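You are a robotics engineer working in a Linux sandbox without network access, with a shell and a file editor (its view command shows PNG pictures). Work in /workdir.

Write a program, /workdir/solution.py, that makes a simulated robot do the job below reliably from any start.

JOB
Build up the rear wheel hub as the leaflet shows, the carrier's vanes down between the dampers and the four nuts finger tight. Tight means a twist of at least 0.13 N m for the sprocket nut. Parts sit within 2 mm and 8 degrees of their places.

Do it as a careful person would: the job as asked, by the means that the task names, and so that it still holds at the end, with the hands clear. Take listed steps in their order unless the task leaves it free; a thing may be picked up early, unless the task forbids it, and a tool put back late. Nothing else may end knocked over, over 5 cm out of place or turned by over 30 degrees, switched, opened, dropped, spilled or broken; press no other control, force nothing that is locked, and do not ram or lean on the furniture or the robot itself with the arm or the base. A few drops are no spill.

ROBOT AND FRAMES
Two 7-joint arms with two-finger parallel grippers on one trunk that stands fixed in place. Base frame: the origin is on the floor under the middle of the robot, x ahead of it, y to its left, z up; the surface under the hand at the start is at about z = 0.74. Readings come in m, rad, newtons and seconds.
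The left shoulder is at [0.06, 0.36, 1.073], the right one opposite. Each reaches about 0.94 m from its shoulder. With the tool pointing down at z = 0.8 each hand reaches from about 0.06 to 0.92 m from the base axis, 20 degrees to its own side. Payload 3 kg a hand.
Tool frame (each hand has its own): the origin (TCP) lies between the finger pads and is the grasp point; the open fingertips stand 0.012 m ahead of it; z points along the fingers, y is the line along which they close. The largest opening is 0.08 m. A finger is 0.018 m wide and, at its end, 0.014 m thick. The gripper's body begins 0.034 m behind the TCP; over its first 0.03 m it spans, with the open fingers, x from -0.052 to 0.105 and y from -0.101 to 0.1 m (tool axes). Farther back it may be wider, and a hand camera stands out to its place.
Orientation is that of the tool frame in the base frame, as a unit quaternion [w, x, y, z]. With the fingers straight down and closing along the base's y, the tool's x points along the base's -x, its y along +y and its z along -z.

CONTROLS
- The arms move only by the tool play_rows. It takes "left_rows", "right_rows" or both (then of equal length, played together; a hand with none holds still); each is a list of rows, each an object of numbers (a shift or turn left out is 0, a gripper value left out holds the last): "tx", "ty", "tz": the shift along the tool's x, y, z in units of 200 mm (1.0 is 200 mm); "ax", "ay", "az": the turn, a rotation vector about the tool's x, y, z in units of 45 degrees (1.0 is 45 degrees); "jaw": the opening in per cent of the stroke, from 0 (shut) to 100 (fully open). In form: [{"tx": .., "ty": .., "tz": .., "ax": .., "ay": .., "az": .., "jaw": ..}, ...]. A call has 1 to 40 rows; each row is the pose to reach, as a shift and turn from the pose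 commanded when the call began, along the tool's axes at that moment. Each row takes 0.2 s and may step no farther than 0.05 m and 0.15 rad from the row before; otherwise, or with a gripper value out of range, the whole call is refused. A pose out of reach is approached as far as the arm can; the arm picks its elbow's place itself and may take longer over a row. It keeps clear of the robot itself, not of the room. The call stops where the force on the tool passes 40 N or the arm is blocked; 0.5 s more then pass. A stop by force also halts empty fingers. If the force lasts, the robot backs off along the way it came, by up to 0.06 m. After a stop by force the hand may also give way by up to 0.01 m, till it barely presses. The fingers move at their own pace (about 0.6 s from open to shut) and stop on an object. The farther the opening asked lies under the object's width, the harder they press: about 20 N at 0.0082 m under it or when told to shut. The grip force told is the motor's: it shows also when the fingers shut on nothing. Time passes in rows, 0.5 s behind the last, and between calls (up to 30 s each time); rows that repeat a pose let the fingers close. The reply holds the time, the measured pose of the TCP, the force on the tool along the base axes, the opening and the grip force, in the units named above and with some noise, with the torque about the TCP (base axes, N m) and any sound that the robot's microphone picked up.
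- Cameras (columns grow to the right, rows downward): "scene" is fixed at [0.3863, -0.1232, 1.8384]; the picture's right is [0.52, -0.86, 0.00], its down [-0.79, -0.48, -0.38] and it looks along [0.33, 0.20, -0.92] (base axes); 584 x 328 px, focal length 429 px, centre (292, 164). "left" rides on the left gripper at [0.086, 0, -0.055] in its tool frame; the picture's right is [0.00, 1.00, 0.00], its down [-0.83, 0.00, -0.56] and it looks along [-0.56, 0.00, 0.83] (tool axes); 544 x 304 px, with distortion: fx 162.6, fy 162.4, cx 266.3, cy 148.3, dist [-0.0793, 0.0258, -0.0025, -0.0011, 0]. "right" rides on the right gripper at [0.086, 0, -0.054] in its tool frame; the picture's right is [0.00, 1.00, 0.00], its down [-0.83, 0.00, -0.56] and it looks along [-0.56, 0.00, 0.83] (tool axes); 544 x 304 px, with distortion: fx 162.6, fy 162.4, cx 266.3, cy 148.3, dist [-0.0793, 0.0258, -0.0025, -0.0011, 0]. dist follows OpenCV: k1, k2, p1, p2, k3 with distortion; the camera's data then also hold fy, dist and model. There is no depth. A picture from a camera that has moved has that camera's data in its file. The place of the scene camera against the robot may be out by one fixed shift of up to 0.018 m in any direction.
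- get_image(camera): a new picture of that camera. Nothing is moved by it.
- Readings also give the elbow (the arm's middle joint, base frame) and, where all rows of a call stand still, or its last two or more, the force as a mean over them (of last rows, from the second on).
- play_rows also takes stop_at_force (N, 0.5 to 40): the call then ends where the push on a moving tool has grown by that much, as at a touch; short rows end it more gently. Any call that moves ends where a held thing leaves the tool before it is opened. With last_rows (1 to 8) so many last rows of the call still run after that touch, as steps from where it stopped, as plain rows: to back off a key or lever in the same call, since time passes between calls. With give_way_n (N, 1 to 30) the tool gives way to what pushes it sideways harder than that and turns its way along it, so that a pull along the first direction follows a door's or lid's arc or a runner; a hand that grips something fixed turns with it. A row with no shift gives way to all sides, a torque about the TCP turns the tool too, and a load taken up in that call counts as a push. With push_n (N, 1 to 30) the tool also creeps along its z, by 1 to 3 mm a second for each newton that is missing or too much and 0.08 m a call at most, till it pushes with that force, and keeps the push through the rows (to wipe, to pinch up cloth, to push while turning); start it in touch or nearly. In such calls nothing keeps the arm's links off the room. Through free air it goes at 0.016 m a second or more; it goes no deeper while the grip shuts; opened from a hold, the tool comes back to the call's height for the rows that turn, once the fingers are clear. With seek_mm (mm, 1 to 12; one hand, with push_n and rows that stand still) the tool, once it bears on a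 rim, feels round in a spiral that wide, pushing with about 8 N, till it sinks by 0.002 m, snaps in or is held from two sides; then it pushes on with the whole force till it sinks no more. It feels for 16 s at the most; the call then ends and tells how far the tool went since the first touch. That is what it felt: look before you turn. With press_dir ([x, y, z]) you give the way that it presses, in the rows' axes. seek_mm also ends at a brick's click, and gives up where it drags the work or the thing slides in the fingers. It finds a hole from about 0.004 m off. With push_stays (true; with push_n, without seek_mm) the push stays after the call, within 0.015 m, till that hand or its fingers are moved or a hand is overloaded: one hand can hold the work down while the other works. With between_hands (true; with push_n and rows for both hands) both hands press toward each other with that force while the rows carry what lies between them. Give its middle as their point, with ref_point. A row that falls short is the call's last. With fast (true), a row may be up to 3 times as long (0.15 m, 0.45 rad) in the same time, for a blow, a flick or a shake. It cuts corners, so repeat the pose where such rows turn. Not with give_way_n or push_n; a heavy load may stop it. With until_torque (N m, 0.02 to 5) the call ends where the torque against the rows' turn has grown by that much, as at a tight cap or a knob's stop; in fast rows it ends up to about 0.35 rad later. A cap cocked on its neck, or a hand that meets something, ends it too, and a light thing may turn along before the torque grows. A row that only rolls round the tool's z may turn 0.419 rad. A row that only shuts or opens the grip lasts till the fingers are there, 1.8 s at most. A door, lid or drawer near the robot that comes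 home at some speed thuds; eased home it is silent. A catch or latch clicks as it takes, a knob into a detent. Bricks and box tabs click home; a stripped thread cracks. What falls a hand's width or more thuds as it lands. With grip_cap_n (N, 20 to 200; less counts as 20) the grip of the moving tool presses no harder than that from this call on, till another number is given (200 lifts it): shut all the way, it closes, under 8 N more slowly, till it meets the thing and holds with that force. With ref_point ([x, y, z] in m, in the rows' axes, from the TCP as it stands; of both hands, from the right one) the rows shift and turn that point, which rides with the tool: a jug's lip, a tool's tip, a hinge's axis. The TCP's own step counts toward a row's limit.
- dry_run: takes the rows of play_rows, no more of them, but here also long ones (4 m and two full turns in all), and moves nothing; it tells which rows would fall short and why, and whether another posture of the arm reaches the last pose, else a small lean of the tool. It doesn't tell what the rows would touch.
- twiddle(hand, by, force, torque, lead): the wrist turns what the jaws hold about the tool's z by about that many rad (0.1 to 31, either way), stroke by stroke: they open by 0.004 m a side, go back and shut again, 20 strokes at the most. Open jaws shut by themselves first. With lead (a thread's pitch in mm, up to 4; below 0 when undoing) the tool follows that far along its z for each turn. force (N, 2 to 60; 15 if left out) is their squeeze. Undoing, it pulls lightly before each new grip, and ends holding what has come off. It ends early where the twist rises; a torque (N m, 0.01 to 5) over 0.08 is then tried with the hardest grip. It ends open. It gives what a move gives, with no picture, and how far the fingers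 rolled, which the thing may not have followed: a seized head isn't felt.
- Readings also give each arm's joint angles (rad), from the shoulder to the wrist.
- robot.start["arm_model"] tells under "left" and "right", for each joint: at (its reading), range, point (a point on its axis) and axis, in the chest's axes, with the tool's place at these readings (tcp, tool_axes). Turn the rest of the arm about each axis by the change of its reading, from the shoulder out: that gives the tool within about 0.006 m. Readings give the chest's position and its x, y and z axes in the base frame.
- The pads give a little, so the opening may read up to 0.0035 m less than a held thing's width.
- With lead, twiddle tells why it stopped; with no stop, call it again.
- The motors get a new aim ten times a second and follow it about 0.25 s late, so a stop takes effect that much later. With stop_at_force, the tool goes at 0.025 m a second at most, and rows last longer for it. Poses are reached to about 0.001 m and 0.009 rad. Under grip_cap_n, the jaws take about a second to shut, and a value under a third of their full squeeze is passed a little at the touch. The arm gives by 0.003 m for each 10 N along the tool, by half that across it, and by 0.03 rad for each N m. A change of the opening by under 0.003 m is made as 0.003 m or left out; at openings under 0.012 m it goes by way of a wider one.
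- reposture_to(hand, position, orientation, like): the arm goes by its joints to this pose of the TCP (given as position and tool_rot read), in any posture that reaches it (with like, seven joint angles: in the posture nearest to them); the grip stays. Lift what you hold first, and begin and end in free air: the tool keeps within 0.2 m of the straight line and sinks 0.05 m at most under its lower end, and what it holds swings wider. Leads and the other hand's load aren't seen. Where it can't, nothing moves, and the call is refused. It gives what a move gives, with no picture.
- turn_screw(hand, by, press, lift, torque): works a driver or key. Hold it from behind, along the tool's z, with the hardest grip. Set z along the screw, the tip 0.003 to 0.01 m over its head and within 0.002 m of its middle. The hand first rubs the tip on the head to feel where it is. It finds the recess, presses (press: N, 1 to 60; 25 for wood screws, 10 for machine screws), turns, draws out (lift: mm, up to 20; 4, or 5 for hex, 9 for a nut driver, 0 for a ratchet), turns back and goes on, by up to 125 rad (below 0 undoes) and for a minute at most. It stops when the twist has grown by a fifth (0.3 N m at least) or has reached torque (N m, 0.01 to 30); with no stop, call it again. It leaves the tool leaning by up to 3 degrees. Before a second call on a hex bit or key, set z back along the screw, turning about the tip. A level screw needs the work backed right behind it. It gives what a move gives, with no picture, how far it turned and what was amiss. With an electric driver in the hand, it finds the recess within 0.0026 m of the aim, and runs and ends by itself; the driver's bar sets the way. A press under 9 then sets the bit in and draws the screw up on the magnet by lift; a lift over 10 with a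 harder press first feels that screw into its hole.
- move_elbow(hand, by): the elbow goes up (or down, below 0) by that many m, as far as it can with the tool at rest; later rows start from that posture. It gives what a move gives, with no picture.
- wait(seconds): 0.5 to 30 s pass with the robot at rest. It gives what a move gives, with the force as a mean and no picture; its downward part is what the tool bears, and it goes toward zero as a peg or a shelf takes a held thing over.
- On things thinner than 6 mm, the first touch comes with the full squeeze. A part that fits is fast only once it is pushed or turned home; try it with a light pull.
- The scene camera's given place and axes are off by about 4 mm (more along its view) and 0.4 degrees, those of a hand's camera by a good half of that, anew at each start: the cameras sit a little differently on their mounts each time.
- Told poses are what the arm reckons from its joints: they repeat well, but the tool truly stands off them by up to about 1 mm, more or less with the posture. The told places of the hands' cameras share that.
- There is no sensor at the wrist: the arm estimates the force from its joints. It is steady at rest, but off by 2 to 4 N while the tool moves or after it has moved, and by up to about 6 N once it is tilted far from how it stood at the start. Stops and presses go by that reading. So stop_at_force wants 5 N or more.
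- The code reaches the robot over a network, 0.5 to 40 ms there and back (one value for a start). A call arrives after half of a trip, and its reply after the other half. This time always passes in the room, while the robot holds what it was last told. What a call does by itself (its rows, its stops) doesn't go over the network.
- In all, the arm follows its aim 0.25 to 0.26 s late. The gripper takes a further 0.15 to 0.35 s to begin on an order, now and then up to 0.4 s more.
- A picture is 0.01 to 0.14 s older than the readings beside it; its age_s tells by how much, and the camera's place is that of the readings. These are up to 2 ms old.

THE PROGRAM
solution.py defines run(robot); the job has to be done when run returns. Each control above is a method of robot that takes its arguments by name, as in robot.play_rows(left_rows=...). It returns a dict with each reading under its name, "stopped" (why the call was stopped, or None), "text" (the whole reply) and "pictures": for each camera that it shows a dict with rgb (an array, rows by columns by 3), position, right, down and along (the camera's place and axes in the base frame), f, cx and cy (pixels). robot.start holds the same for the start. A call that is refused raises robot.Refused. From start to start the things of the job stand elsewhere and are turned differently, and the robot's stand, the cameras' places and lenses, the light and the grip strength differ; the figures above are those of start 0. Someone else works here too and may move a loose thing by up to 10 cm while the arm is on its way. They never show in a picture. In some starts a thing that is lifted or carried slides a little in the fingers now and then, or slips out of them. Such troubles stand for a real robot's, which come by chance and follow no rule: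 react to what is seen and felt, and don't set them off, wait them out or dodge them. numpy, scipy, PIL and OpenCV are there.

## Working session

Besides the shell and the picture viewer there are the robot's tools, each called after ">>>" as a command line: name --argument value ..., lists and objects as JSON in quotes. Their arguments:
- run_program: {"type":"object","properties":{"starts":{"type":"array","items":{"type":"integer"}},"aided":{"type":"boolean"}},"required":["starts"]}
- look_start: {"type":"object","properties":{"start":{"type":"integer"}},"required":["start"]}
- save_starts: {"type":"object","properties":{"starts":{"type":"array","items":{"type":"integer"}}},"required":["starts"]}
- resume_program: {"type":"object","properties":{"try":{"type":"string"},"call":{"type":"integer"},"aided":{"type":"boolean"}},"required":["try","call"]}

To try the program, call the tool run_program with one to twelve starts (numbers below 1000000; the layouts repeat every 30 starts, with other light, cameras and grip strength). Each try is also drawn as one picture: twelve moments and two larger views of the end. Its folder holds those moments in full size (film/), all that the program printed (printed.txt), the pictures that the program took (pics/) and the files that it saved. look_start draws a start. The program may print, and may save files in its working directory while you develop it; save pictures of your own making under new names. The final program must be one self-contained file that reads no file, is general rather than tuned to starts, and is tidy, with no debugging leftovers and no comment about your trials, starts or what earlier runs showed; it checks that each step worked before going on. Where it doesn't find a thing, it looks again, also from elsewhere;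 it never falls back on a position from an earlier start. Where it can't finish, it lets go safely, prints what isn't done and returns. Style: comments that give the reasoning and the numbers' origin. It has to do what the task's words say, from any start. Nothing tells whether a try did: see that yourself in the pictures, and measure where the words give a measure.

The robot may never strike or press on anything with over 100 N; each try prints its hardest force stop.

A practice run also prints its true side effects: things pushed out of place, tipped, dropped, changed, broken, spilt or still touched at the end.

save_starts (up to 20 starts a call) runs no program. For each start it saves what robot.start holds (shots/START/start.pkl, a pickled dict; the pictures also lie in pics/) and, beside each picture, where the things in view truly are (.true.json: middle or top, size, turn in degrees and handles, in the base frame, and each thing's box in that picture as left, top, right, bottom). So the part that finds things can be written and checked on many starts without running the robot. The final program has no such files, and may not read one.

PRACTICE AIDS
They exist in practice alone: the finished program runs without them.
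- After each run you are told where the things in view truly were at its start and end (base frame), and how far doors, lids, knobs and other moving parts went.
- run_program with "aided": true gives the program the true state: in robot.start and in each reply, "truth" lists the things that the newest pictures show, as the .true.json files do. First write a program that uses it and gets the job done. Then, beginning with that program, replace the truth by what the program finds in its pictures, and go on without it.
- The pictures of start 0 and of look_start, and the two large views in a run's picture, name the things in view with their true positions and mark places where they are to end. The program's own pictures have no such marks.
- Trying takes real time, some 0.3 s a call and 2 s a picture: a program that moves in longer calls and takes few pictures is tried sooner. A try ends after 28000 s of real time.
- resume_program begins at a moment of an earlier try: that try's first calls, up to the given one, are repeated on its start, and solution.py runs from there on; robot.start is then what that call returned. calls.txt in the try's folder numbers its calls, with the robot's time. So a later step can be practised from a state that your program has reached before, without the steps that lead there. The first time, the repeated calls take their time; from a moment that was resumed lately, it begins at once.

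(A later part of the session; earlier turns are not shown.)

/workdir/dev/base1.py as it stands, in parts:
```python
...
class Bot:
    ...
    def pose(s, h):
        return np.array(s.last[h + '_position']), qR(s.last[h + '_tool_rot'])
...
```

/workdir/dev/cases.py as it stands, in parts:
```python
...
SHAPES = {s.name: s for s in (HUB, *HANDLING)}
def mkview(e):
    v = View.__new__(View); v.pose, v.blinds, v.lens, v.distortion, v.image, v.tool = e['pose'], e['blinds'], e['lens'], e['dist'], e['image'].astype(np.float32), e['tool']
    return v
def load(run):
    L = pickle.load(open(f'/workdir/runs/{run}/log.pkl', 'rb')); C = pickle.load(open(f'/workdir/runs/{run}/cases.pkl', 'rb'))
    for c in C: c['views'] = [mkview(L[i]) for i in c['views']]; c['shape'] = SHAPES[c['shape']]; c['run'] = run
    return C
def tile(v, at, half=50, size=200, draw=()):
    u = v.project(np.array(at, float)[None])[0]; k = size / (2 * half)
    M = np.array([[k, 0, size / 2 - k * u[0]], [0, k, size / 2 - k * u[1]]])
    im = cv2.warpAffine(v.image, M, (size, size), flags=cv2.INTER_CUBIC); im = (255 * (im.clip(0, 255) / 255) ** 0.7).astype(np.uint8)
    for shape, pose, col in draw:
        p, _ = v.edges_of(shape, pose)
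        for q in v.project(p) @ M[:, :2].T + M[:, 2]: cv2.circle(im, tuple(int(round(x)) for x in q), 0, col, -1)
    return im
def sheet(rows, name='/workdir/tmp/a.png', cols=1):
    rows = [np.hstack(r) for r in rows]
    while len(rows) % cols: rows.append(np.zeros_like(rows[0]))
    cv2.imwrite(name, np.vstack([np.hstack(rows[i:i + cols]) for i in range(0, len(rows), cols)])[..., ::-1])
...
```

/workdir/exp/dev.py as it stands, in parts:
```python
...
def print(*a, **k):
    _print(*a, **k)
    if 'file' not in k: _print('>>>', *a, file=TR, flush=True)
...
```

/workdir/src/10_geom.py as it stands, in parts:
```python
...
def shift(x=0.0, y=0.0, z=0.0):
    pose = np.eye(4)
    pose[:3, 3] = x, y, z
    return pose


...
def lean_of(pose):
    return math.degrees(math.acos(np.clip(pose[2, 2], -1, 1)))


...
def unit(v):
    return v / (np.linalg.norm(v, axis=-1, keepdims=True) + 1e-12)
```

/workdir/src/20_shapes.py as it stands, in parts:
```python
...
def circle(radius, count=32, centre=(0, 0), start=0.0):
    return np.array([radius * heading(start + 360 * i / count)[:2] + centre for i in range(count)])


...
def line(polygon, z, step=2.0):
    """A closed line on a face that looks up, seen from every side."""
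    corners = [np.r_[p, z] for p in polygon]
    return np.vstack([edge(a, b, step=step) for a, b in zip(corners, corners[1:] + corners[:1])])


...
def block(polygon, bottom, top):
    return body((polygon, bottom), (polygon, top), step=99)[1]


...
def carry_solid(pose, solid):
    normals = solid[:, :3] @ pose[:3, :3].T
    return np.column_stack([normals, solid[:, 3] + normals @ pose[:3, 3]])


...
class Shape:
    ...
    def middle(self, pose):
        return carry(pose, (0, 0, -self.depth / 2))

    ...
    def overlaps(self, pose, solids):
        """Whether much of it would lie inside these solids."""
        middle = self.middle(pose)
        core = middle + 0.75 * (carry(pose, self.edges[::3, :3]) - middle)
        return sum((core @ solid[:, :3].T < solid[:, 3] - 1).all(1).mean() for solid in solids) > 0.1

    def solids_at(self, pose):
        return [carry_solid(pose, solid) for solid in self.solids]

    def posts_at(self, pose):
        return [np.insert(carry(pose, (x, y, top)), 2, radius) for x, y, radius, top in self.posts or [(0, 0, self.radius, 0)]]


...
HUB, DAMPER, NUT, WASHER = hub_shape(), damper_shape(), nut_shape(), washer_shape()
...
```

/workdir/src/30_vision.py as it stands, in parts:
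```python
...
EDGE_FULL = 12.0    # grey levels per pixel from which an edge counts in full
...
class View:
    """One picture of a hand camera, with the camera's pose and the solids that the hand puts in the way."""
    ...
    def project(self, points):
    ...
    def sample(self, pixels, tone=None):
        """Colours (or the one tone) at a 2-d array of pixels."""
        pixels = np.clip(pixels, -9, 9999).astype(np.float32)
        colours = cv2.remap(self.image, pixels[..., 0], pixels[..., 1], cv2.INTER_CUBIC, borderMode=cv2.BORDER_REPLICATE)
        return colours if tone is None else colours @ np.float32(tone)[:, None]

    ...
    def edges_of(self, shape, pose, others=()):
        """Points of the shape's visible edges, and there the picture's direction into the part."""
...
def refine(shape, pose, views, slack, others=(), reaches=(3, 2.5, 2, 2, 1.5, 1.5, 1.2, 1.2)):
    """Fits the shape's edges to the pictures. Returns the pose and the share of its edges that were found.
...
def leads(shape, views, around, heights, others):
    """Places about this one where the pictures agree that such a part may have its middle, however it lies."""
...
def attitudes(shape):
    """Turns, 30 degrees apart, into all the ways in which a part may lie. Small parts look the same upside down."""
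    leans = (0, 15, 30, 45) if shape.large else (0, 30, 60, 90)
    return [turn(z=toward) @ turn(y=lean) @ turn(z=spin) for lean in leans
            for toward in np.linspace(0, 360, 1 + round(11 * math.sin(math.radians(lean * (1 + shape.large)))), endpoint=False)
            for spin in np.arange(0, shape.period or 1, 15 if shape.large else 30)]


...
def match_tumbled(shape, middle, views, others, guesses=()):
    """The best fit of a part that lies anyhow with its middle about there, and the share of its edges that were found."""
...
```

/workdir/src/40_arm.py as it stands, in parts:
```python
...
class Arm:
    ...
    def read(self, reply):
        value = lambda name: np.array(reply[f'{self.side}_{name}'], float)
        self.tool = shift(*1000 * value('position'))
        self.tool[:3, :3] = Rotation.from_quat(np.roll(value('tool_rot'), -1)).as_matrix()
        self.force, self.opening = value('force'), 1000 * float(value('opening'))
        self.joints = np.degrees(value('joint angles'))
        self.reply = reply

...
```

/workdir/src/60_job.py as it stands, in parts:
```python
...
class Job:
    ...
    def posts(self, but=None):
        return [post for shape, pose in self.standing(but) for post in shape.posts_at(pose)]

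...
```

```bash
cd /workdir; grep -E '>>>|== fit|tumbled|rough plan|locate' runs/041_start67/trace.txt | cut -c1-150 | head -30; cat > dev/views.py <<'EOF'
# views.py run first count x y z [half] [fit# ...]: crops of logged pictures about a point
from cases import *
run = sys.argv[1]; L = pickle.load(open(f'/workdir/runs/{run}/log.pkl', 'rb')); F = pickle.load(open(f'/workdir/runs/{run}/fits.pkl', 'rb'))
i0, n = int(sys.argv[2]), int(sys.argv[3]); at = list(map(float, sys.argv[4:7])); half = int(sys.argv[7]) if len(sys.argv) > 7 else 70
draw = [(SHAPES[F[int(k)]['shape']], F[int(k)]['pose'], c) for k, c in zip(sys.argv[8:], ((255, 0, 0), (0, 255, 0), (255, 255, 0)))]
T = [tile(mkview(L[i]), at, half, 300, draw) for i in range(i0, i0 + n)]
sheet([T[i:i + 4] for i in range(0, n, 4)])
EOF
cd dev; python views.py 041_start67 3 8 687 -85 828 80
```

```text
== fit damper [ 17. -41.   9.] call 157 real 1 loose hub0 bea0 dam5 car1 spr1 was4 nut4 col1
>>> Trying again to fit a damper: DROP 30 at [685. -79. 847.]
   fit#15 damper tumbled 3 [ 701. -165.  767.] -> [ 701.1 -166.7  763.2] lean 84 q 0.27
   fit#26 damper tumbled 3 [ 698. -114.  881.] -> [ 698.1 -113.4  881.5] lean 30 q 0.18
   fit#37 damper tumbled 3 [707.   6. 764.] -> [707.1   6.7 764.3] lean 70 q 0.20
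   fit#48 damper tumbled 3 [ 695. -141.  788.] -> [ 689.8 -141.2  786.1] lean 52 q 0.25
   fit#59 damper tumbled 3 [704.   6. 752.] -> [704.    6.1 752.2] lean 90 q 0.00
   fit#70 damper tumbled 3 [677. -75. 848.] -> [677.4 -74.3 845.9] lean 62 q 0.16
   fit#71 damper locate [3, 4, 5, 6] [663.53 -99.44 815.54] yaw -63.52 lean [-0.01  0.  ] q 0.18
   fit#72 damper locate [3, 4, 5, 6] [623.42 -21.7  817.92] yaw 117.29 lean [ 0.04 -0.1 ] q 0.23
   fit#73 damper locate [3, 4, 5, 6] [ 628.63 -102.03  817.8 ] yaw -109.13 lean [0.08 0.09] q 0.30
   fit#74 damper locate [3, 4, 5, 6] [602.84 -47.   814.08] yaw 161.49 lean [-0.    0.01] q 0.59
   fit#75 damper locate [3, 4, 5, 6] [603.4  -80.96 816.16] yaw -153.42 lean [0.08 0.  ] q 0.29
   fit#87 damper tumbled 7 [603. -47. 802.] -> [603.  -46.9 800.9] lean 68 q 0.32
   fit#98 damper tumbled 11 [ 666. -152.  770.] -> [ 666.2 -154.4  765.5] lean 44 q 0.30
   fit#109 damper tumbled 11 [ 621. -149.  800.] -> [ 622.8 -147.7  799.5] lean 89 q 0.25
   fit#120 damper tumbled 11 [ 663. -152.  794.] -> [ 661.1 -152.3  795.1] lean 46 q 0.19
   fit#131 damper tumbled 11 [699.   7. 761.] -> [699.    7.  761.2] lean 60 q 0.00
   fit#142 damper tumbled 11 [ 630. -155.  770.] -> [ 625.3 -152.1  763. ] lean 56 q 0.18
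   fit#153 damper tumbled 11 [ 672. -170.  752.] -> [ 671.3 -171.9  748.9] lean 52 q 0.25
   fit#154 damper locate [11, 12, 13, 14] [ 662.55 -100.62  813.78] yaw -63.74 lean [-0.03  0.01] q 0.40
   fit#155 damper locate [11, 12, 13, 14] [625.24 -21.01 811.28] yaw 117.26 lean [ 0.04 -0.05] q 0.54
   fit#156 damper locate [11, 12, 13, 14] [ 630.86 -102.87  810.76] yaw -107.97 lean [-0.01 -0.02] q 0.54
   fit#157 damper locate [11, 12, 13, 14] [602.05 -46.54 815.98] yaw 161.76 lean [-0.07 -0.05] q 0.47
   fit#158 damper locate [11, 12, 13, 14] [605.21 -82.53 811.69] yaw -153.84 lean [-0.   -0.01] q 0.50
   fit#170 damper tumbled 15 [ 631. -103.  799.] -> [ 628.1 -102.3  801.3] lean 37 q 0.29
   fit#182 damper tumbled 19 [625. -21. 799.] -> [625.6 -20.2 801. ] lean 53 q 0.38
   fit#193 damper tumbled 23 [ 813. -149.  752.] -> [ 815.1 -149.2  745.1] lean 84 q 0.19
   fit#204 damper tumbled 23 [807. -89. 752.] -> [806.7 -89.  751.4] lean 45 q 0.15
   fit#215 damper tumbled 23 [ 696. -191.  752.] -> [ 694.9 -196.9  747.9] lean 29 q 0.45
```

View /workdir/tmp/a.png

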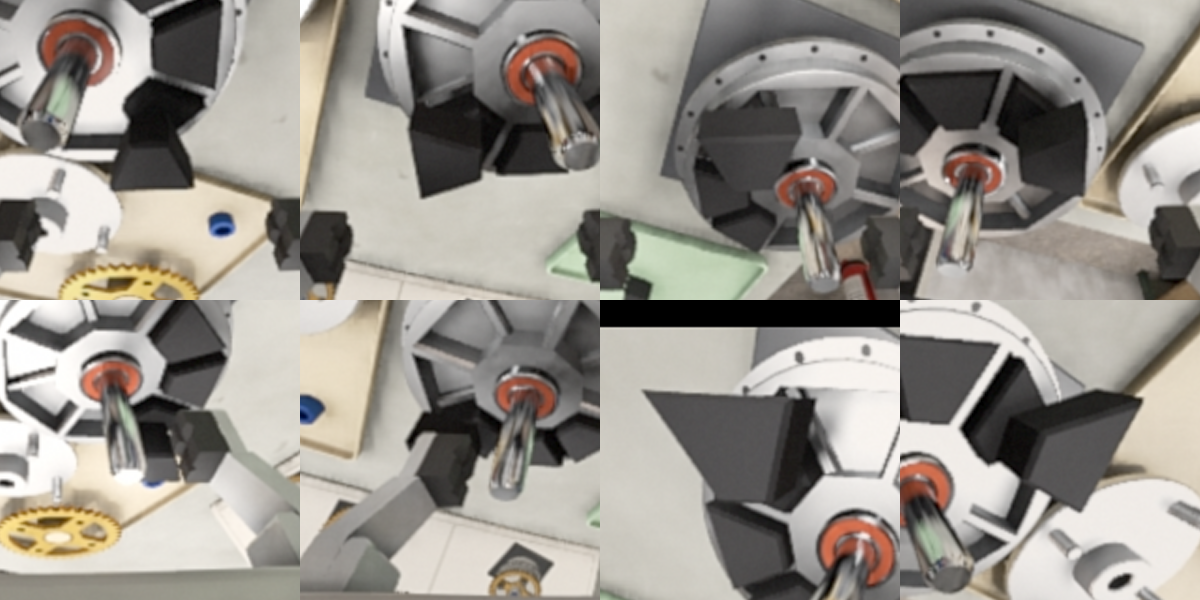

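```bash
cd /workdir/dev; cat > t1.py <<'EOF'
from cases import *
import time
run='041_start67'; L = pickle.load(open(f'/workdir/runs/{run}/log.pkl', 'rb')); S = pickle.load(open(f'/workdir/runs/{run}/states.pkl', 'rb'))
s = S[157]; hub = s['hub']; fitted=[(SHAPES[n], hub@p) for n,p in s['fitted']]
others=[so for k,p in fitted for so in k.solids_at(p)]
bulk = [carry_solid(hub, block(circle(HUB.radius - 8, 12), -23, 0))]
true=np.array([687,-85,828.])
for i0 in (3,7,11):
    views=[mkview(L[i]) for i in range(i0,i0+4)]
    print([np.round(v.pose[:3,3]) for v in views])
    m=leads(DAMPER, views, true, (752,885), bulk)
    print([(k,np.round(p)) for k,p in enumerate(m) if math.dist(p,true)<30], len(m))
    T,q=match_tumbled(DAMPER,true,views,others); print(np.round(DAMPER.middle(T)),lean_of(T),q)
    for d in (5,8,12):
        qs=[]
        for k in range(4):
            T,q=match_tumbled(DAMPER,true+d*unit(np.random.randn(3)),views,others); qs.append((round(math.dist(DAMPER.middle(T),true)),round(q,2)))
        print(d,qs)
EOF
python t1.py
```

```text
[array([649.,  -0., 931.]), array([ 605., -115.,  931.]), array([ 720., -158.,  929.]), array([764., -43., 929.])]
[(0, array([688., -81., 809.])), (4, array([688., -60., 812.])), (8, array([679., -75., 848.]))] 122
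[687. -86. 828.] 0.365271832369929 0.55625
5 [(1, np.float64(0.55)), (1, np.float64(0.55)), (1, np.float64(0.32)), (1, np.float64(0.55))]
8 [(8, np.float64(0.31)), (10, np.float64(0.19)), (7, np.float64(0.32)), (10, np.float64(0.23))]
12 [(12, 0.0), (13, np.float64(0.25)), (11, np.float64(0.15)), (12, np.float64(0.13))]
[array([560.,  28., 930.]), array([528., -90., 929.]), array([ 646., -122.,  930.]), array([678.,  -4., 930.])]
[(3, array([691., -81., 809.])), (6, array([688., -90., 824.]))] 157
[687. -85. 828.] 0.7750666785633675 0.6804123711340206
5 [(1, np.float64(0.68)), (4, np.float64(0.31)), (2, np.float64(0.32)), (2, np.float64(0.21))]
8 [(9, np.float64(0.24)), (9, np.float64(0.24)), (7, np.float64(0.19)), (9, np.float64(0.26))]
12 [(8, np.float64(0.22)), (10, np.float64(0.17)), (9, np.float64(0.2)), (11, np.float64(0.21))]
[array([614., -11., 930.]), array([ 571., -126.,  976.]), array([ 686., -169.,  930.]), array([729., -54., 976.])]
[(0, array([688., -84., 809.])), (8, array([691., -63., 809.])), (33, array([ 667., -105.,  827.]))] 140
[687. -86. 828.] 0.8658327563087179 0.6822742474916388
5 [(1, np.float64(0.69)), (1, np.float64(0.69)), (1, np.float64(0.68)), (1, np.float64(0.69))]
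8 [(2, np.float64(0.43)), (2, np.float64(0.35)), (1, np.float64(0.68)), (4, np.float64(0.23))]
12 [(6, np.float64(0.27)), (3, np.float64(0.32)), (12, 0.0), (12, 0.0)]
```

```bash
cd /workdir/dev; cat stray2.py | head -70; python - <<'EOF'
from cases import *
for r in ('038_start67','039_start67'):
    for c in load(r): print(r, c['shape'].name, np.round(c['at']), len(c['views']), [k for k in c if k not in ('shape','at','views','run')])
EOF
```

```text
import sys, os
sys.path.insert(0, '/workdir/dev')
from stray import *
FREE = (8, 8, 8, 30, 30, 30)
def attitudes(shape):
    leans = range(0, 181 if shape.period == 360 else 91, 30)
    return [turn(z=around) @ turn(y=lean) @ turn(z=spin) for lean in leans
            for around in np.linspace(0, 360, max(1, round(12 * math.sin(math.radians(lean)))), endpoint=False)
            for spin in np.arange(0, shape.period or 1, 30)]
def contrast(shape, pose, views, others, width):
    tot, n = 0, 0
    for view in views:
        points, inward = view.edges_of(shape, pose, others)
        if len(points):
            px = view.project(points)[:, None] + np.array([-width, 0, width])[:, None] * inward[:, None]
            tot += np.tanh(view.slope(view.sample(px, shape.tone), shape.tone) / (2 * EDGE_FULL)).sum(); n += len(points)
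    return tot / max(n, 40)
def tumbled(shape, middle, views, others):
    poses = [shift(*middle) @ a @ shift(z=shape.depth / 2) for a in attitudes(shape)]
    poses.sort(key=lambda p: -contrast(shape, p, views, (), shape.radius / 6))
    fits = [refine(shape, p, views, FREE, others, reaches=(7, 6, 5, 4, 3, 2.5, 2, 1.5, 1.2, 1.2)) for p in poses[:10]]
    return sorted(fits, key=lambda f: -f[1])
if __name__ == '__main__':
    rows = []
    for run in sys.argv[1:]:
        run, _, sel = run.partition(':')
        for i, c in enumerate(load(run)):
            if sel and str(i) not in sel: continue
            t = time.time(); known = context(c); shape = c['shape']
            bulk = [carry_solid(c['hub'], block(circle(66, 12), -23, 0))]
            f = '/workdir/tmp/clues_%s_%d.pkl' % (run, i)
            if not os.path.exists(f): pickle.dump(clues(shape, c['views'], c['at'], c['table'], bulk), open(f, 'wb'))
            P, S = pickle.load(open(f, 'rb'))
            keep = [k for k in range(len(P)) if all(np.linalg.norm(P[k] - s.middle(p)) > 10 for s, p in known if not s.large)][:6]
            others = [so for s, p in known for so in s.solids_at(p) if apart(p, shift(*c['at'])) < 150]
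            res = [tumbled(shape, P[k], c['views'], others)[0] for k in keep]
            print(run[:3], i, shape.name, '%.0fs' % (time.time() - t), ' '.join('(%d,%d,%d)L%d q%.2f' % (*shape.middle(p), lean_of(p), q) for p, q in res), flush=True)
038_start67 damper [691.  67. 813.] 4 ['hub', 'fitted', 'loose', 'table']
038_start67 damper [689.  12. 838.] 4 ['hub', 'fitted', 'loose', 'table']
038_start67 damper [651.  15. 838.] 4 ['hub', 'fitted', 'loose', 'table']
038_start67 damper [634. -77. 889.] 4 ['hub', 'fitted', 'loose', 'table']
038_start67 damper [603. -46. 837.] 4 ['hub', 'fitted', 'loose', 'table']
038_start67 collar [ 801. -184.  781.] 4 ['hub', 'fitted', 'loose', 'table']
038_start67 nut [730.  89. 780.] 4 ['hub', 'fitted', 'loose', 'table']
038_start67 nut [733. 160. 781.] 4 ['hub', 'fitted', 'loose', 'table']
038_start67 washer [749.  84. 783.] 4 ['hub', 'fitted', 'loose', 'table']
038_start67 washer [755. 169. 778.] 4 ['hub', 'fitted', 'loose', 'table']
039_start67 washer [697. -57. 854.] 4 ['hub', 'fitted', 'loose', 'table']
039_start67 washer [657.  17. 859.] 4 ['hub', 'fitted', 'loose', 'table']
039_start67 washer [622. -27. 858.] 4 ['hub', 'fitted', 'loose', 'table']
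039_start67 nut [ 647. -115.  859.] 4 ['hub', 'fitted', 'loose', 'table']
039_start67 nut [670.  45. 848.] 4 ['hub', 'fitted', 'loose', 'table']
039_start67 nut [706.  27. 845.] 4 ['hub', 'fitted', 'loose', 'table']
039_start67 collar [665. -82. 885.] 4 ['hub', 'fitted', 'loose', 'table']
```

```bash
cd /workdir/dev; cat > bench.py <<'EOF'
import sys, os, time
from cases import *
def logcase(run, call, i0, shape, at, true):
    L = pickle.load(open(f'/workdir/runs/{run}/log.pkl', 'rb')); s = pickle.load(open(f'/workdir/runs/{run}/states.pkl', 'rb'))[call]
    return dict(run=run, shape=SHAPES[shape], at=np.array(at, float), views=[mkview(L[i]) for i in range(i0, i0 + 4)], hub=s['hub'], fitted=s['fitted'], loose=s['loose'], table=s['arms'][0][1], true=true)
def cases():
    C = load('038_start67') + load('039_start67')
    for i0, at in ((3, (685, -79, 0)), (7, (603, -47, 0)), (11, (650, -90, 0))): C.append(logcase('041_start67', 157, i0, 'damper', at, (687, -85.5, 828)))
    for i0, at in ((63, (663, -100, 0)), (71, (650, -90, 0))): C.append(logcase('040_start67', 402, i0, 'damper', at, (664, -100, 804)))
    for c in C:
        c['known'] = [(SHAPES[n], c['hub'] @ p) for n, p in c['fitted']] + [(SHAPES[r[0]], r[1]) for r in c['loose'] if len(r) < 3 or r[2]]
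    return C
def old(c):
    shape, place, views = c['shape'], c['at'], c['views']
    near = [(k, p) for k, p in c['known'] if math.dist(p[:2, 3], place[:2]) < 170 + k.radius]
    others = [s for k, p in near for s in k.solids_at(p)]
    bulk = [carry_solid(c['hub'], block(circle(HUB.radius - 8, 12), -23, 0))]
    heights = c['table'] + shape.depth / 2, c['table'] + (145 if any(k is HUB for k, _ in near) else 45)
    middles = [m for m in leads(shape, views, place, heights, bulk) if all(k.large or math.dist(m, k.middle(p)) > 0.7 * k.radius for k, p in near)]
    return [(m, *match_tumbled(shape, m, views, others)) for m in middles[:6]]
def report(i, c, res, t):
    shape = c['shape']; order = sorted(range(len(res)), key=lambda k: -res[k][2])
    s = ' '.join('#%d(%d,%d,%d)L%d d%.0f q%.2f' % (k, *shape.middle(res[k][1]), lean_of(res[k][1]), math.dist(res[k][0], shape.middle(res[k][1])), res[k][2]) for k in order[:3])
    print(i, shape.name[:4], '%.0fs' % t, s, flush=True)
def main(method, sel):
    for i, c in enumerate(cases()):
        if sel and i not in sel: continue
        t = time.time(); report(i, c, method(c), time.time() - t)
if __name__ == '__main__': main(old, list(map(int, sys.argv[1:])))
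EOF
OMP_NUM_THREADS=1 python bench.py > ../tmp/old.txt 2>&1 &
cat > bench2.py <<'EOF'
from bench import *
_shows = View.shows
def shows(self, pixels):
    ok = _shows(self, pixels)
    if getattr(self, 'told', None) is not None:
        u = np.clip(np.rint(pixels), 0, (543, 303)).astype(int)
        ok &= self.told[u[..., 1], u[..., 0]] == 0
    return ok
View.shows = shows
R = int(os.environ.get('R', 2))
def without(view, known):
    solids = [s for k, p in known for s in k.solids_at(p)]
    v = copy.copy(view); told = np.zeros(view.image.shape[:2], np.uint8)
    for k, p in known:
        pts, inward = view.edges_of(k, p, solids)
        for u, n in zip(view.project(pts), inward):
            a = 2.5 * n[::-1] * (1, -1)
            cv2.line(told, np.int32(np.rint(u - a)), np.int32(np.rint(u + a)), 1, 2 * R - 1)
    v.told = told
    return v
def tumbled(shape, middle, views, others, span):
    steps = np.linspace(-span, span, 7)
    shifts = np.array([(x, y, z) for x in steps for y in steps for z in steps])
    res = []
    for att in attitudes(shape):
        pose = shift(*middle) @ att @ shift(z=shape.depth / 2)
        score, count = 0, 0
        for v, m, T in views:
            points, inward = v.edges_of(shape, pose)
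            every = 1 + len(points) // 40; points, inward = points[::every], inward[::every]
            if not len(points): continue
            px = v.project(points) + (v.project(middle + shifts) - v.project(middle))[:, None]
            w = inward * min(shape.radius / 6, 5)
            px = px.astype(np.float32)
            d = v.sample(px + w, shape.tone) - v.sample(px - w, shape.tone)
            sl = d[..., 0] if shape.tone is not None else np.linalg.norm(d, axis=-1) / math.sqrt(3)
            score = score + (np.tanh(sl / (2 * EDGE_FULL)) * m.shows(px)).sum(1); count += len(points)
        score = score / max(count, 40) + np.zeros(len(shifts))
        res.append((score.max(), shift(*shifts[score.argmax()]) @ pose))
    res.sort(key=lambda r: -r[0])
    poses = [p for _, p in res if not shape.overlaps(p, others)][:8]
    V = [v for v, m, T in views]
    fits = [refine(shape, p, V, (8, 8, 8, 30, 30, 30), others, (7, 6, 5, 4, 3, 2.5, 2, 1.5, 1.2, 1.2)) for p in poses]
    fits = [(p, q) for p, q in fits if not shape.overlaps(p, others)]
    return max(fits, key=lambda f: f[1], default=(res[0][1], 0.0))
def new(c):
    shape, place, views = c['shape'], c['at'], c['views']
    near = [(k, p) for k, p in c['known'] if math.dist(p[:2, 3], place[:2]) < 170 + k.radius]
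    others = [s for k, p in near for s in k.solids_at(p)]
    bulk = [carry_solid(c['hub'], block(circle(HUB.radius - 8, 12), -23, 0))]
    heights = c['table'] + shape.depth / 2, c['table'] + (145 if any(k is HUB for k, _ in near) else 45)
    masked = [without(v, near) for v in views]
    middles = [m for m in leads(shape, masked, place, heights, bulk) if all(k.large or math.dist(m, k.middle(p)) > 0.7 * k.radius for k, p in near)]
    if os.environ.get('LEADS'):
        print([np.round(m) for m in middles[:8]]); sheet([[np.uint8(v.image * (1 - 0.7 * v.told[..., None]) + 178 * v.told[..., None] * (1, 0, 0))] for v in masked], cols=2); return []
    return [(m, *tumbled(shape, m, list(zip(views, masked, views)), others, 0.7 * shape.radius)) for m in middles[:6]]
if __name__ == '__main__': main(new, list(map(int, sys.argv[1:])))
EOF
LEADS=1 OMP_NUM_THREADS=1 python bench2.py 19 18 17 20 21; LEADS=1 python bench2.py 17; wait; cat ../tmp/old.txt
```

```text
[array([ 698., -114.,  881.]), array([ 770., -159.,  752.]), array([ 581., -126.,  860.]), array([704.,   9., 764.]), array([656., -33., 884.]), array([ 689., -168.,  752.]), array([689., -84., 830.]), array([ 755., -177.,  842.])]
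17 damp 3s 
[array([568.,  32., 881.]), array([625., -82., 884.]), array([688., -88., 824.]), array([628.,  11., 827.]), array([ 583., -112.,  857.]), array([586.,   8., 875.]), array([637.,  11., 815.]), array([607., -97., 881.])]
18 damp 3s 
[array([ 606., -200.,  761.]), array([690., -89., 827.]), array([ 681., -146.,  872.]), array([627., -47., 884.]), array([ 738., -161.,  761.]), array([627.,   4., 878.]), array([ 669., -170.,  770.]), array([ 669., -170.,  755.])]
19 damp 3s 
[array([ 757., -153.,  758.]), array([631., -54., 881.]), array([ 688., -153.,  872.]), array([ 694., -135.,  863.]), array([ 658., -210.,  878.]), array([625., -33., 863.]), array([ 607., -201.,  761.]), array([ 670., -171.,  761.])]
20 damp 3s 
[array([ 606., -200.,  761.]), array([621., -44., 878.]), array([ 681., -149.,  872.]), array([ 687., -128.,  866.]), array([ 744., -149.,  752.]), array([591.,   4., 857.]), array([ 669., -170.,  770.]), array([ 669., -170.,  758.])]
21 damp 3s 
[array([ 698., -114.,  881.]), array([ 770., -159.,  752.]), array([ 581., -126.,  860.]), array([704.,   9., 764.]), array([656., -33., 884.]), array([ 689., -168.,  752.]), array([689., -84., 830.]), array([ 755., -177.,  842.])]
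17 damp 3s 
0 damp 23s #0(690,51,752)L1 d3 q0.87 #5(640,13,755)L64 d3 q0.30 #3(644,96,754)L86 d3 q0.24
1 damp 19s #0(690,52,752)L0 d2 q0.91 #4(636,92,759)L47 d4 q0.26 #1(709,5,761)L89 d7 q0.26
2 damp 20s #0(690,52,753)L0 d1 q0.98 #2(701,0,775)L44 d9 q0.54 #1(616,112,770)L86 d0 q0.47
3 damp 26s #0(623,-99,811)L83 d5 q0.44 #1(679,-170,746)L67 d6 q0.29 #3(673,-153,765)L48 d5 q0.21
4 damp 30s #1(690,51,752)L1 d3 q0.92 #4(590,2,766)L37 d7 q0.48 #2(622,-100,810)L87 d4 q0.47
5 coll 15s #0(800,-184,751)L0 d5 q0.91 #3(774,-190,789)L32 d3 q0.23 #4(808,-209,787)L36 d2 q0.22
6 nut 14s #0(730,89,746)L0 d0 q0.81 #5(822,154,748)L40 d4 q0.43 #1(629,135,751)L79 d6 q0.35
7 nut 13s #0(733,159,750)L0 d1 q0.97 #3(730,88,746)L0 d3 q0.76 #1(824,160,746)L33 d4 q0.43
8 wash 17s #2(746,84,747)L32 d1 q0.83 #1(730,89,750)L12 d1 q0.39 #0(734,159,755)L20 d1 q0.39
9 wash 7s #2(746,84,747)L32 d1 q0.79 #3(757,169,752)L43 d2 q0.70 #0(730,89,749)L9 d1 q0.49
10 wash 20s #1(760,-152,809)L81 d4 q0.35 #4(798,-145,810)L48 d14 q0.28 #3(684,-73,850)L86 d1 q0.27
11 wash 26s #0(656,66,742)L3 d1 q0.78 #5(654,-12,849)L74 d1 q0.28 #2(617,-11,868)L25 d1 q0.28
12 wash 28s #2(656,66,741)L7 d0 q0.78 #3(641,-39,855)L89 d4 q0.47 #0(624,-24,823)L5 d5 q0.38
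13 nut 20s #2(653,-160,760)L88 d4 q0.52 #1(635,-140,792)L71 d4 q0.36 #0(650,-212,780)L43 d2 q0.35
14 nut 18s #0(669,46,745)L5 d1 q0.72 #3(683,-18,808)L56 d4 q0.43 #5(592,111,751)L85 d4 q0.35
15 nut 16s #0(703,60,745)L1 d1 q0.90 #1(669,46,745)L1 d2 q0.76 #2(695,35,784)L65 d1 q0.25
16 coll 17s #4(747,-154,742)L89 d10 q0.36 #1(648,-87,851)L48 d2 q0.21 #2(695,-185,846)L29 d4 q0.17
17 damp 23s #3(689,-140,786)L51 d5 q0.28 #0(700,-166,763)L83 d4 q0.28 #2(706,6,763)L69 d1 q0.22
18 damp 22s #1(687,-85,828)L0 d5 q0.68 #3(675,8,773)L80 d4 q0.61 #0(582,-6,761)L64 d8 q0.39
19 damp 22s #3(697,6,760)L80 d7 q0.41 #0(665,-154,768)L48 d3 q0.32 #5(671,-171,759)L40 d7 q0.28
20 damp 23s #0(668,-100,807)L23 d3 q0.31 #2(670,-155,764)L74 d4 q0.30 #3(629,-147,806)L30 d3 q0.22
21 damp 20s #0(667,-98,810)L25 d4 q0.42 #3(666,-170,752)L69 d4 q0.35 #1(665,-154,768)L47 d3 q0.30
```

View /workdir/tmp/a.png

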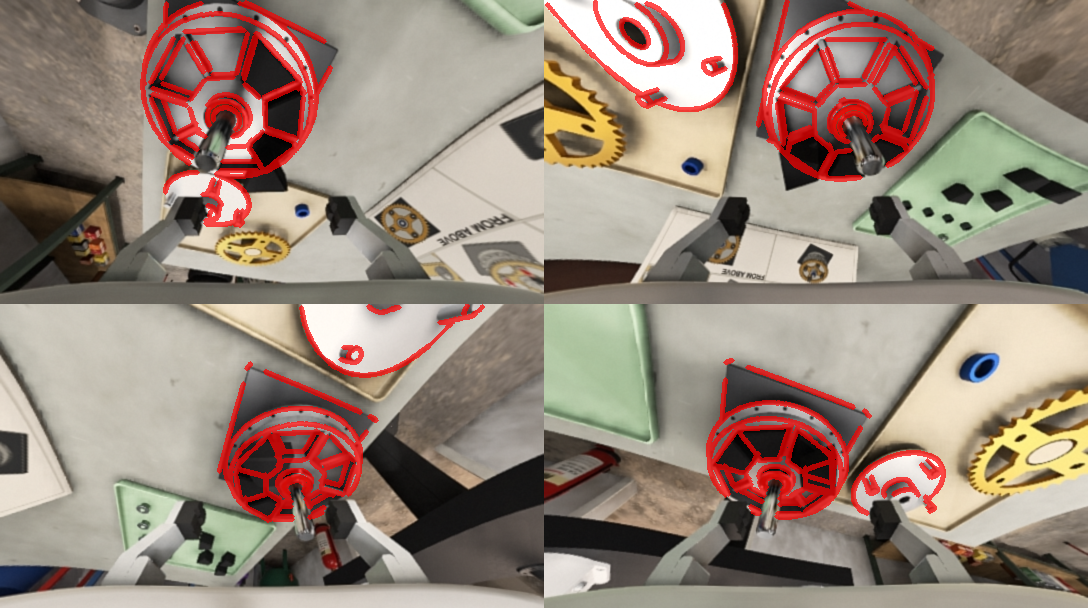

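```bash
cd /workdir/dev; python - <<'EOF'
s=open('bench2.py').read()
s=s.replace('''    if os.environ.get('LEADS'):''','''    posts = np.array([q for k, p in near for q in k.posts_at(p)] + [(0, 0, 9999, c['table'] + 12)])
    middles = [m for m in middles if m[2] < posts[np.linalg.norm(posts[:, :2] - m[:2], axis=1) < posts[:, 2] + shape.radius / 2, 3].max() + shape.radius]
    if os.environ.get('LEADS'):''')
s=s.replace("masked = [without(v, near) for v in views]","masked = [without(v, near) for v in views] if R else views")
open('bench2.py','w').write(s)
EOF
export OMP_NUM_THREADS=1; R=2 python bench2.py > ../tmp/new2.txt 2>&1 & R=0 python bench2.py > ../tmp/new0.txt 2>&1 ; wait; cat ../tmp/new2.txt; echo; cat ../tmp/new0.txt
```

```text
Still running in the background as job /tmp/bash_jobs.1000/58fa3899edda (pid 8593).
```

```bash
cd /workdir; cat tmp/new2.txt; echo; cat tmp/new0.txt
```

```text
0 damp 42s #0(690,51,752)L1 d3 q0.87 #3(697,-8,759)L91 d17 q0.32 #5(639,15,753)L55 d2 q0.26
1 damp 43s #0(690,52,752)L0 d2 q0.91 #5(641,18,762)L79 d11 q0.31 #4(701,28,748)L14 d21 q0.28
2 damp 56s #0(690,52,753)L0 d1 q0.98 #1(616,132,758)L87 d24 q0.94 #2(701,5,768)L62 d7 q0.30
3 damp 56s #4(597,-197,749)L92 d21 q0.38 #0(603,-189,758)L48 d18 q0.38 #2(662,-163,753)L82 d18 q0.34
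4 damp 53s #0(690,51,752)L1 d3 q0.92 #1(709,-1,770)L44 d15 q0.61 #4(600,-44,812)L18 d3 q0.41
5 coll 18s #0(800,-184,751)L0 d5 q0.91 #2(702,-199,743)L52 d9 q0.31 #4(790,-292,754)L102 d17 q0.27
6 nut 17s #0(730,89,746)L0 d0 q0.81 #3(683,60,748)L114 d8 q0.42 #4(823,154,751)L90 d6 q0.38
7 nut 15s #0(733,159,750)L0 d1 q0.97 #2(730,89,746)L0 d3 q0.77 #5(628,142,750)L105 d7 q0.36
8 wash 19s #2(746,84,747)L32 d1 q0.82 #5(678,51,753)L90 d13 q0.69 #1(733,98,746)L96 d10 q0.48
9 wash 9s #5(746,84,747)L32 d11 q0.79 #2(746,84,747)L32 d1 q0.78 #1(733,159,753)L12 d1 q0.47
10 wash 15s #5(705,23,740)L86 d9 q0.85 #1(695,-133,793)L86 d11 q0.61 #3(732,-144,758)L48 d16 q0.42
11 wash 19s #3(717,11,740)L92 d11 q0.86 #0(656,66,742)L3 d1 q0.77 #2(585,116,744)L90 d15 q0.58
12 wash 19s #0(656,66,741)L8 d0 q0.77 #3(696,-120,829)L90 d15 q0.46 #4(677,21,831)L57 d16 q0.25
13 nut 16s #2(618,-167,761)L101 d8 q0.43 #0(743,-158,743)L79 d2 q0.38 #5(691,-172,765)L80 d17 q0.29
14 nut 24s #0(669,46,745)L5 d1 q0.72 #5(685,98,741)L82 d6 q0.45 #3(735,98,744)L61 d6 q0.42
15 nut 21s #0(703,60,745)L1 d1 q0.90 #1(669,46,745)L1 d2 q0.76 #4(707,19,736)L10 d11 q0.45
16 coll 17s #2(698,-153,754)L78 d5 q0.38 #3(758,-155,743)L78 d11 q0.37 #4(759,-155,741)L79 d11 q0.36
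17 damp 57s #3(687,-85,828)L0 d3 q0.55 #2(682,-163,756)L89 d9 q0.30 #5(636,-171,748)L65 d24 q0.28
18 damp 62s #0(687,-85,828)L0 d5 q0.68 #3(674,10,764)L98 d18 q0.43 #5(604,-126,788)L68 d16 q0.21
19 damp 58s #1(687,-85,828)L0 d5 q0.68 #5(702,7,759)L65 d2 q0.44 #0(605,-194,764)L90 d6 q0.33
20 damp 50s #2(599,-201,754)L35 d10 q0.46 #4(605,-149,743)L84 d20 q0.43 #5(696,-195,742)L70 d10 q0.40
21 damp 51s #0(599,-199,754)L32 d10 q0.47 #5(593,-153,739)L100 d18 q0.36 #3(680,-173,747)L35 d16 q0.34

0 damp 40s #0(690,51,752)L1 d3 q0.87 #5(686,7,773)L36 d3 q0.31 #4(640,8,746)L12 d8 q0.22
1 damp 44s #0(690,52,752)L0 d2 q0.91 #5(636,19,769)L81 d3 q0.27 #1(705,-6,770)L93 d20 q0.27
2 damp 53s #0(690,52,753)L0 d1 q0.98 #1(616,132,758)L87 d24 q0.94 #2(703,6,768)L46 d6 q0.37
3 damp 57s #2(659,-163,754)L81 d25 q0.33 #0(624,-100,805)L82 d9 q0.29 #1(691,-163,760)L88 d16 q0.28
4 damp 48s #1(690,51,752)L1 d3 q0.92 #0(600,-45,813)L16 d5 q0.75 #4(706,7,761)L60 d19 q0.54
5 coll 19s #0(800,-184,751)L0 d5 q0.91 #4(702,-199,743)L52 d9 q0.31 #5(701,-195,745)L54 d3 q0.30
6 nut 16s #0(730,89,746)L0 d0 q0.81 #4(823,154,752)L55 d7 q0.48 #3(683,60,748)L114 d8 q0.42
7 nut 15s #0(733,159,750)L0 d1 q0.97 #3(730,89,746)L0 d3 q0.77 #1(826,156,749)L19 d9 q0.54
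8 wash 18s #2(746,84,747)L32 d1 q0.82 #4(678,51,753)L90 d13 q0.69 #1(733,98,746)L96 d10 q0.48
9 wash 8s #4(746,84,747)L32 d11 q0.79 #2(746,84,747)L32 d1 q0.78 #3(757,169,752)L43 d2 q0.70
10 wash 13s #5(705,23,740)L86 d10 q0.90 #4(714,-64,844)L85 d5 q0.39 #0(697,-56,816)L0 d3 q0.00
11 wash 17s #2(717,10,740)L92 d14 q0.90 #5(625,-2,812)L115 d9 q0.86 #0(656,66,742)L3 d1 q0.78
12 wash 20s #2(656,66,741)L8 d0 q0.76 #3(640,-42,855)L89 d5 q0.44 #4(676,-56,838)L92 d9 q0.32
13 nut 23s #1(589,-193,746)L87 d12 q0.46 #3(655,-140,791)L76 d6 q0.44 #2(743,-158,743)L79 d2 q0.38
14 nut 17s #0(669,46,745)L5 d1 q0.72 #3(689,1,789)L57 d9 q0.36 #4(587,117,747)L72 d11 q0.35
15 nut 19s #0(703,60,745)L1 d1 q0.90 #1(669,46,745)L1 d2 q0.76 #5(702,-7,775)L87 d13 q0.38
16 coll 14s #4(599,-153,751)L81 d6 q0.51 #2(735,-155,742)L78 d13 q0.39 #1(647,-84,843)L29 d9 q0.15
17 damp 50s #0(685,-166,754)L89 d20 q0.33 #3(708,-94,762)L107 d20 q0.28 #4(644,-165,751)L99 d6 q0.23
18 damp 49s #3(602,-46,805)L62 d25 q0.35 #2(670,12,770)L87 d8 q0.32 #0(587,-14,772)L58 d23 q0.31
19 damp 54s #4(603,-41,804)L52 d8 q0.41 #0(660,-162,752)L97 d21 q0.40 #5(599,-182,755)L58 d12 q0.33
20 damp 51s #0(663,-100,804)L3 d8 q0.69 #4(620,-54,874)L6 d12 q0.27 #3(639,-160,763)L47 d15 q0.25
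21 damp 45s #0(663,-101,803)L18 d10 q0.59 #1(660,-159,754)L87 d18 q0.39 #4(600,-181,755)L62 d14 q0.38
```

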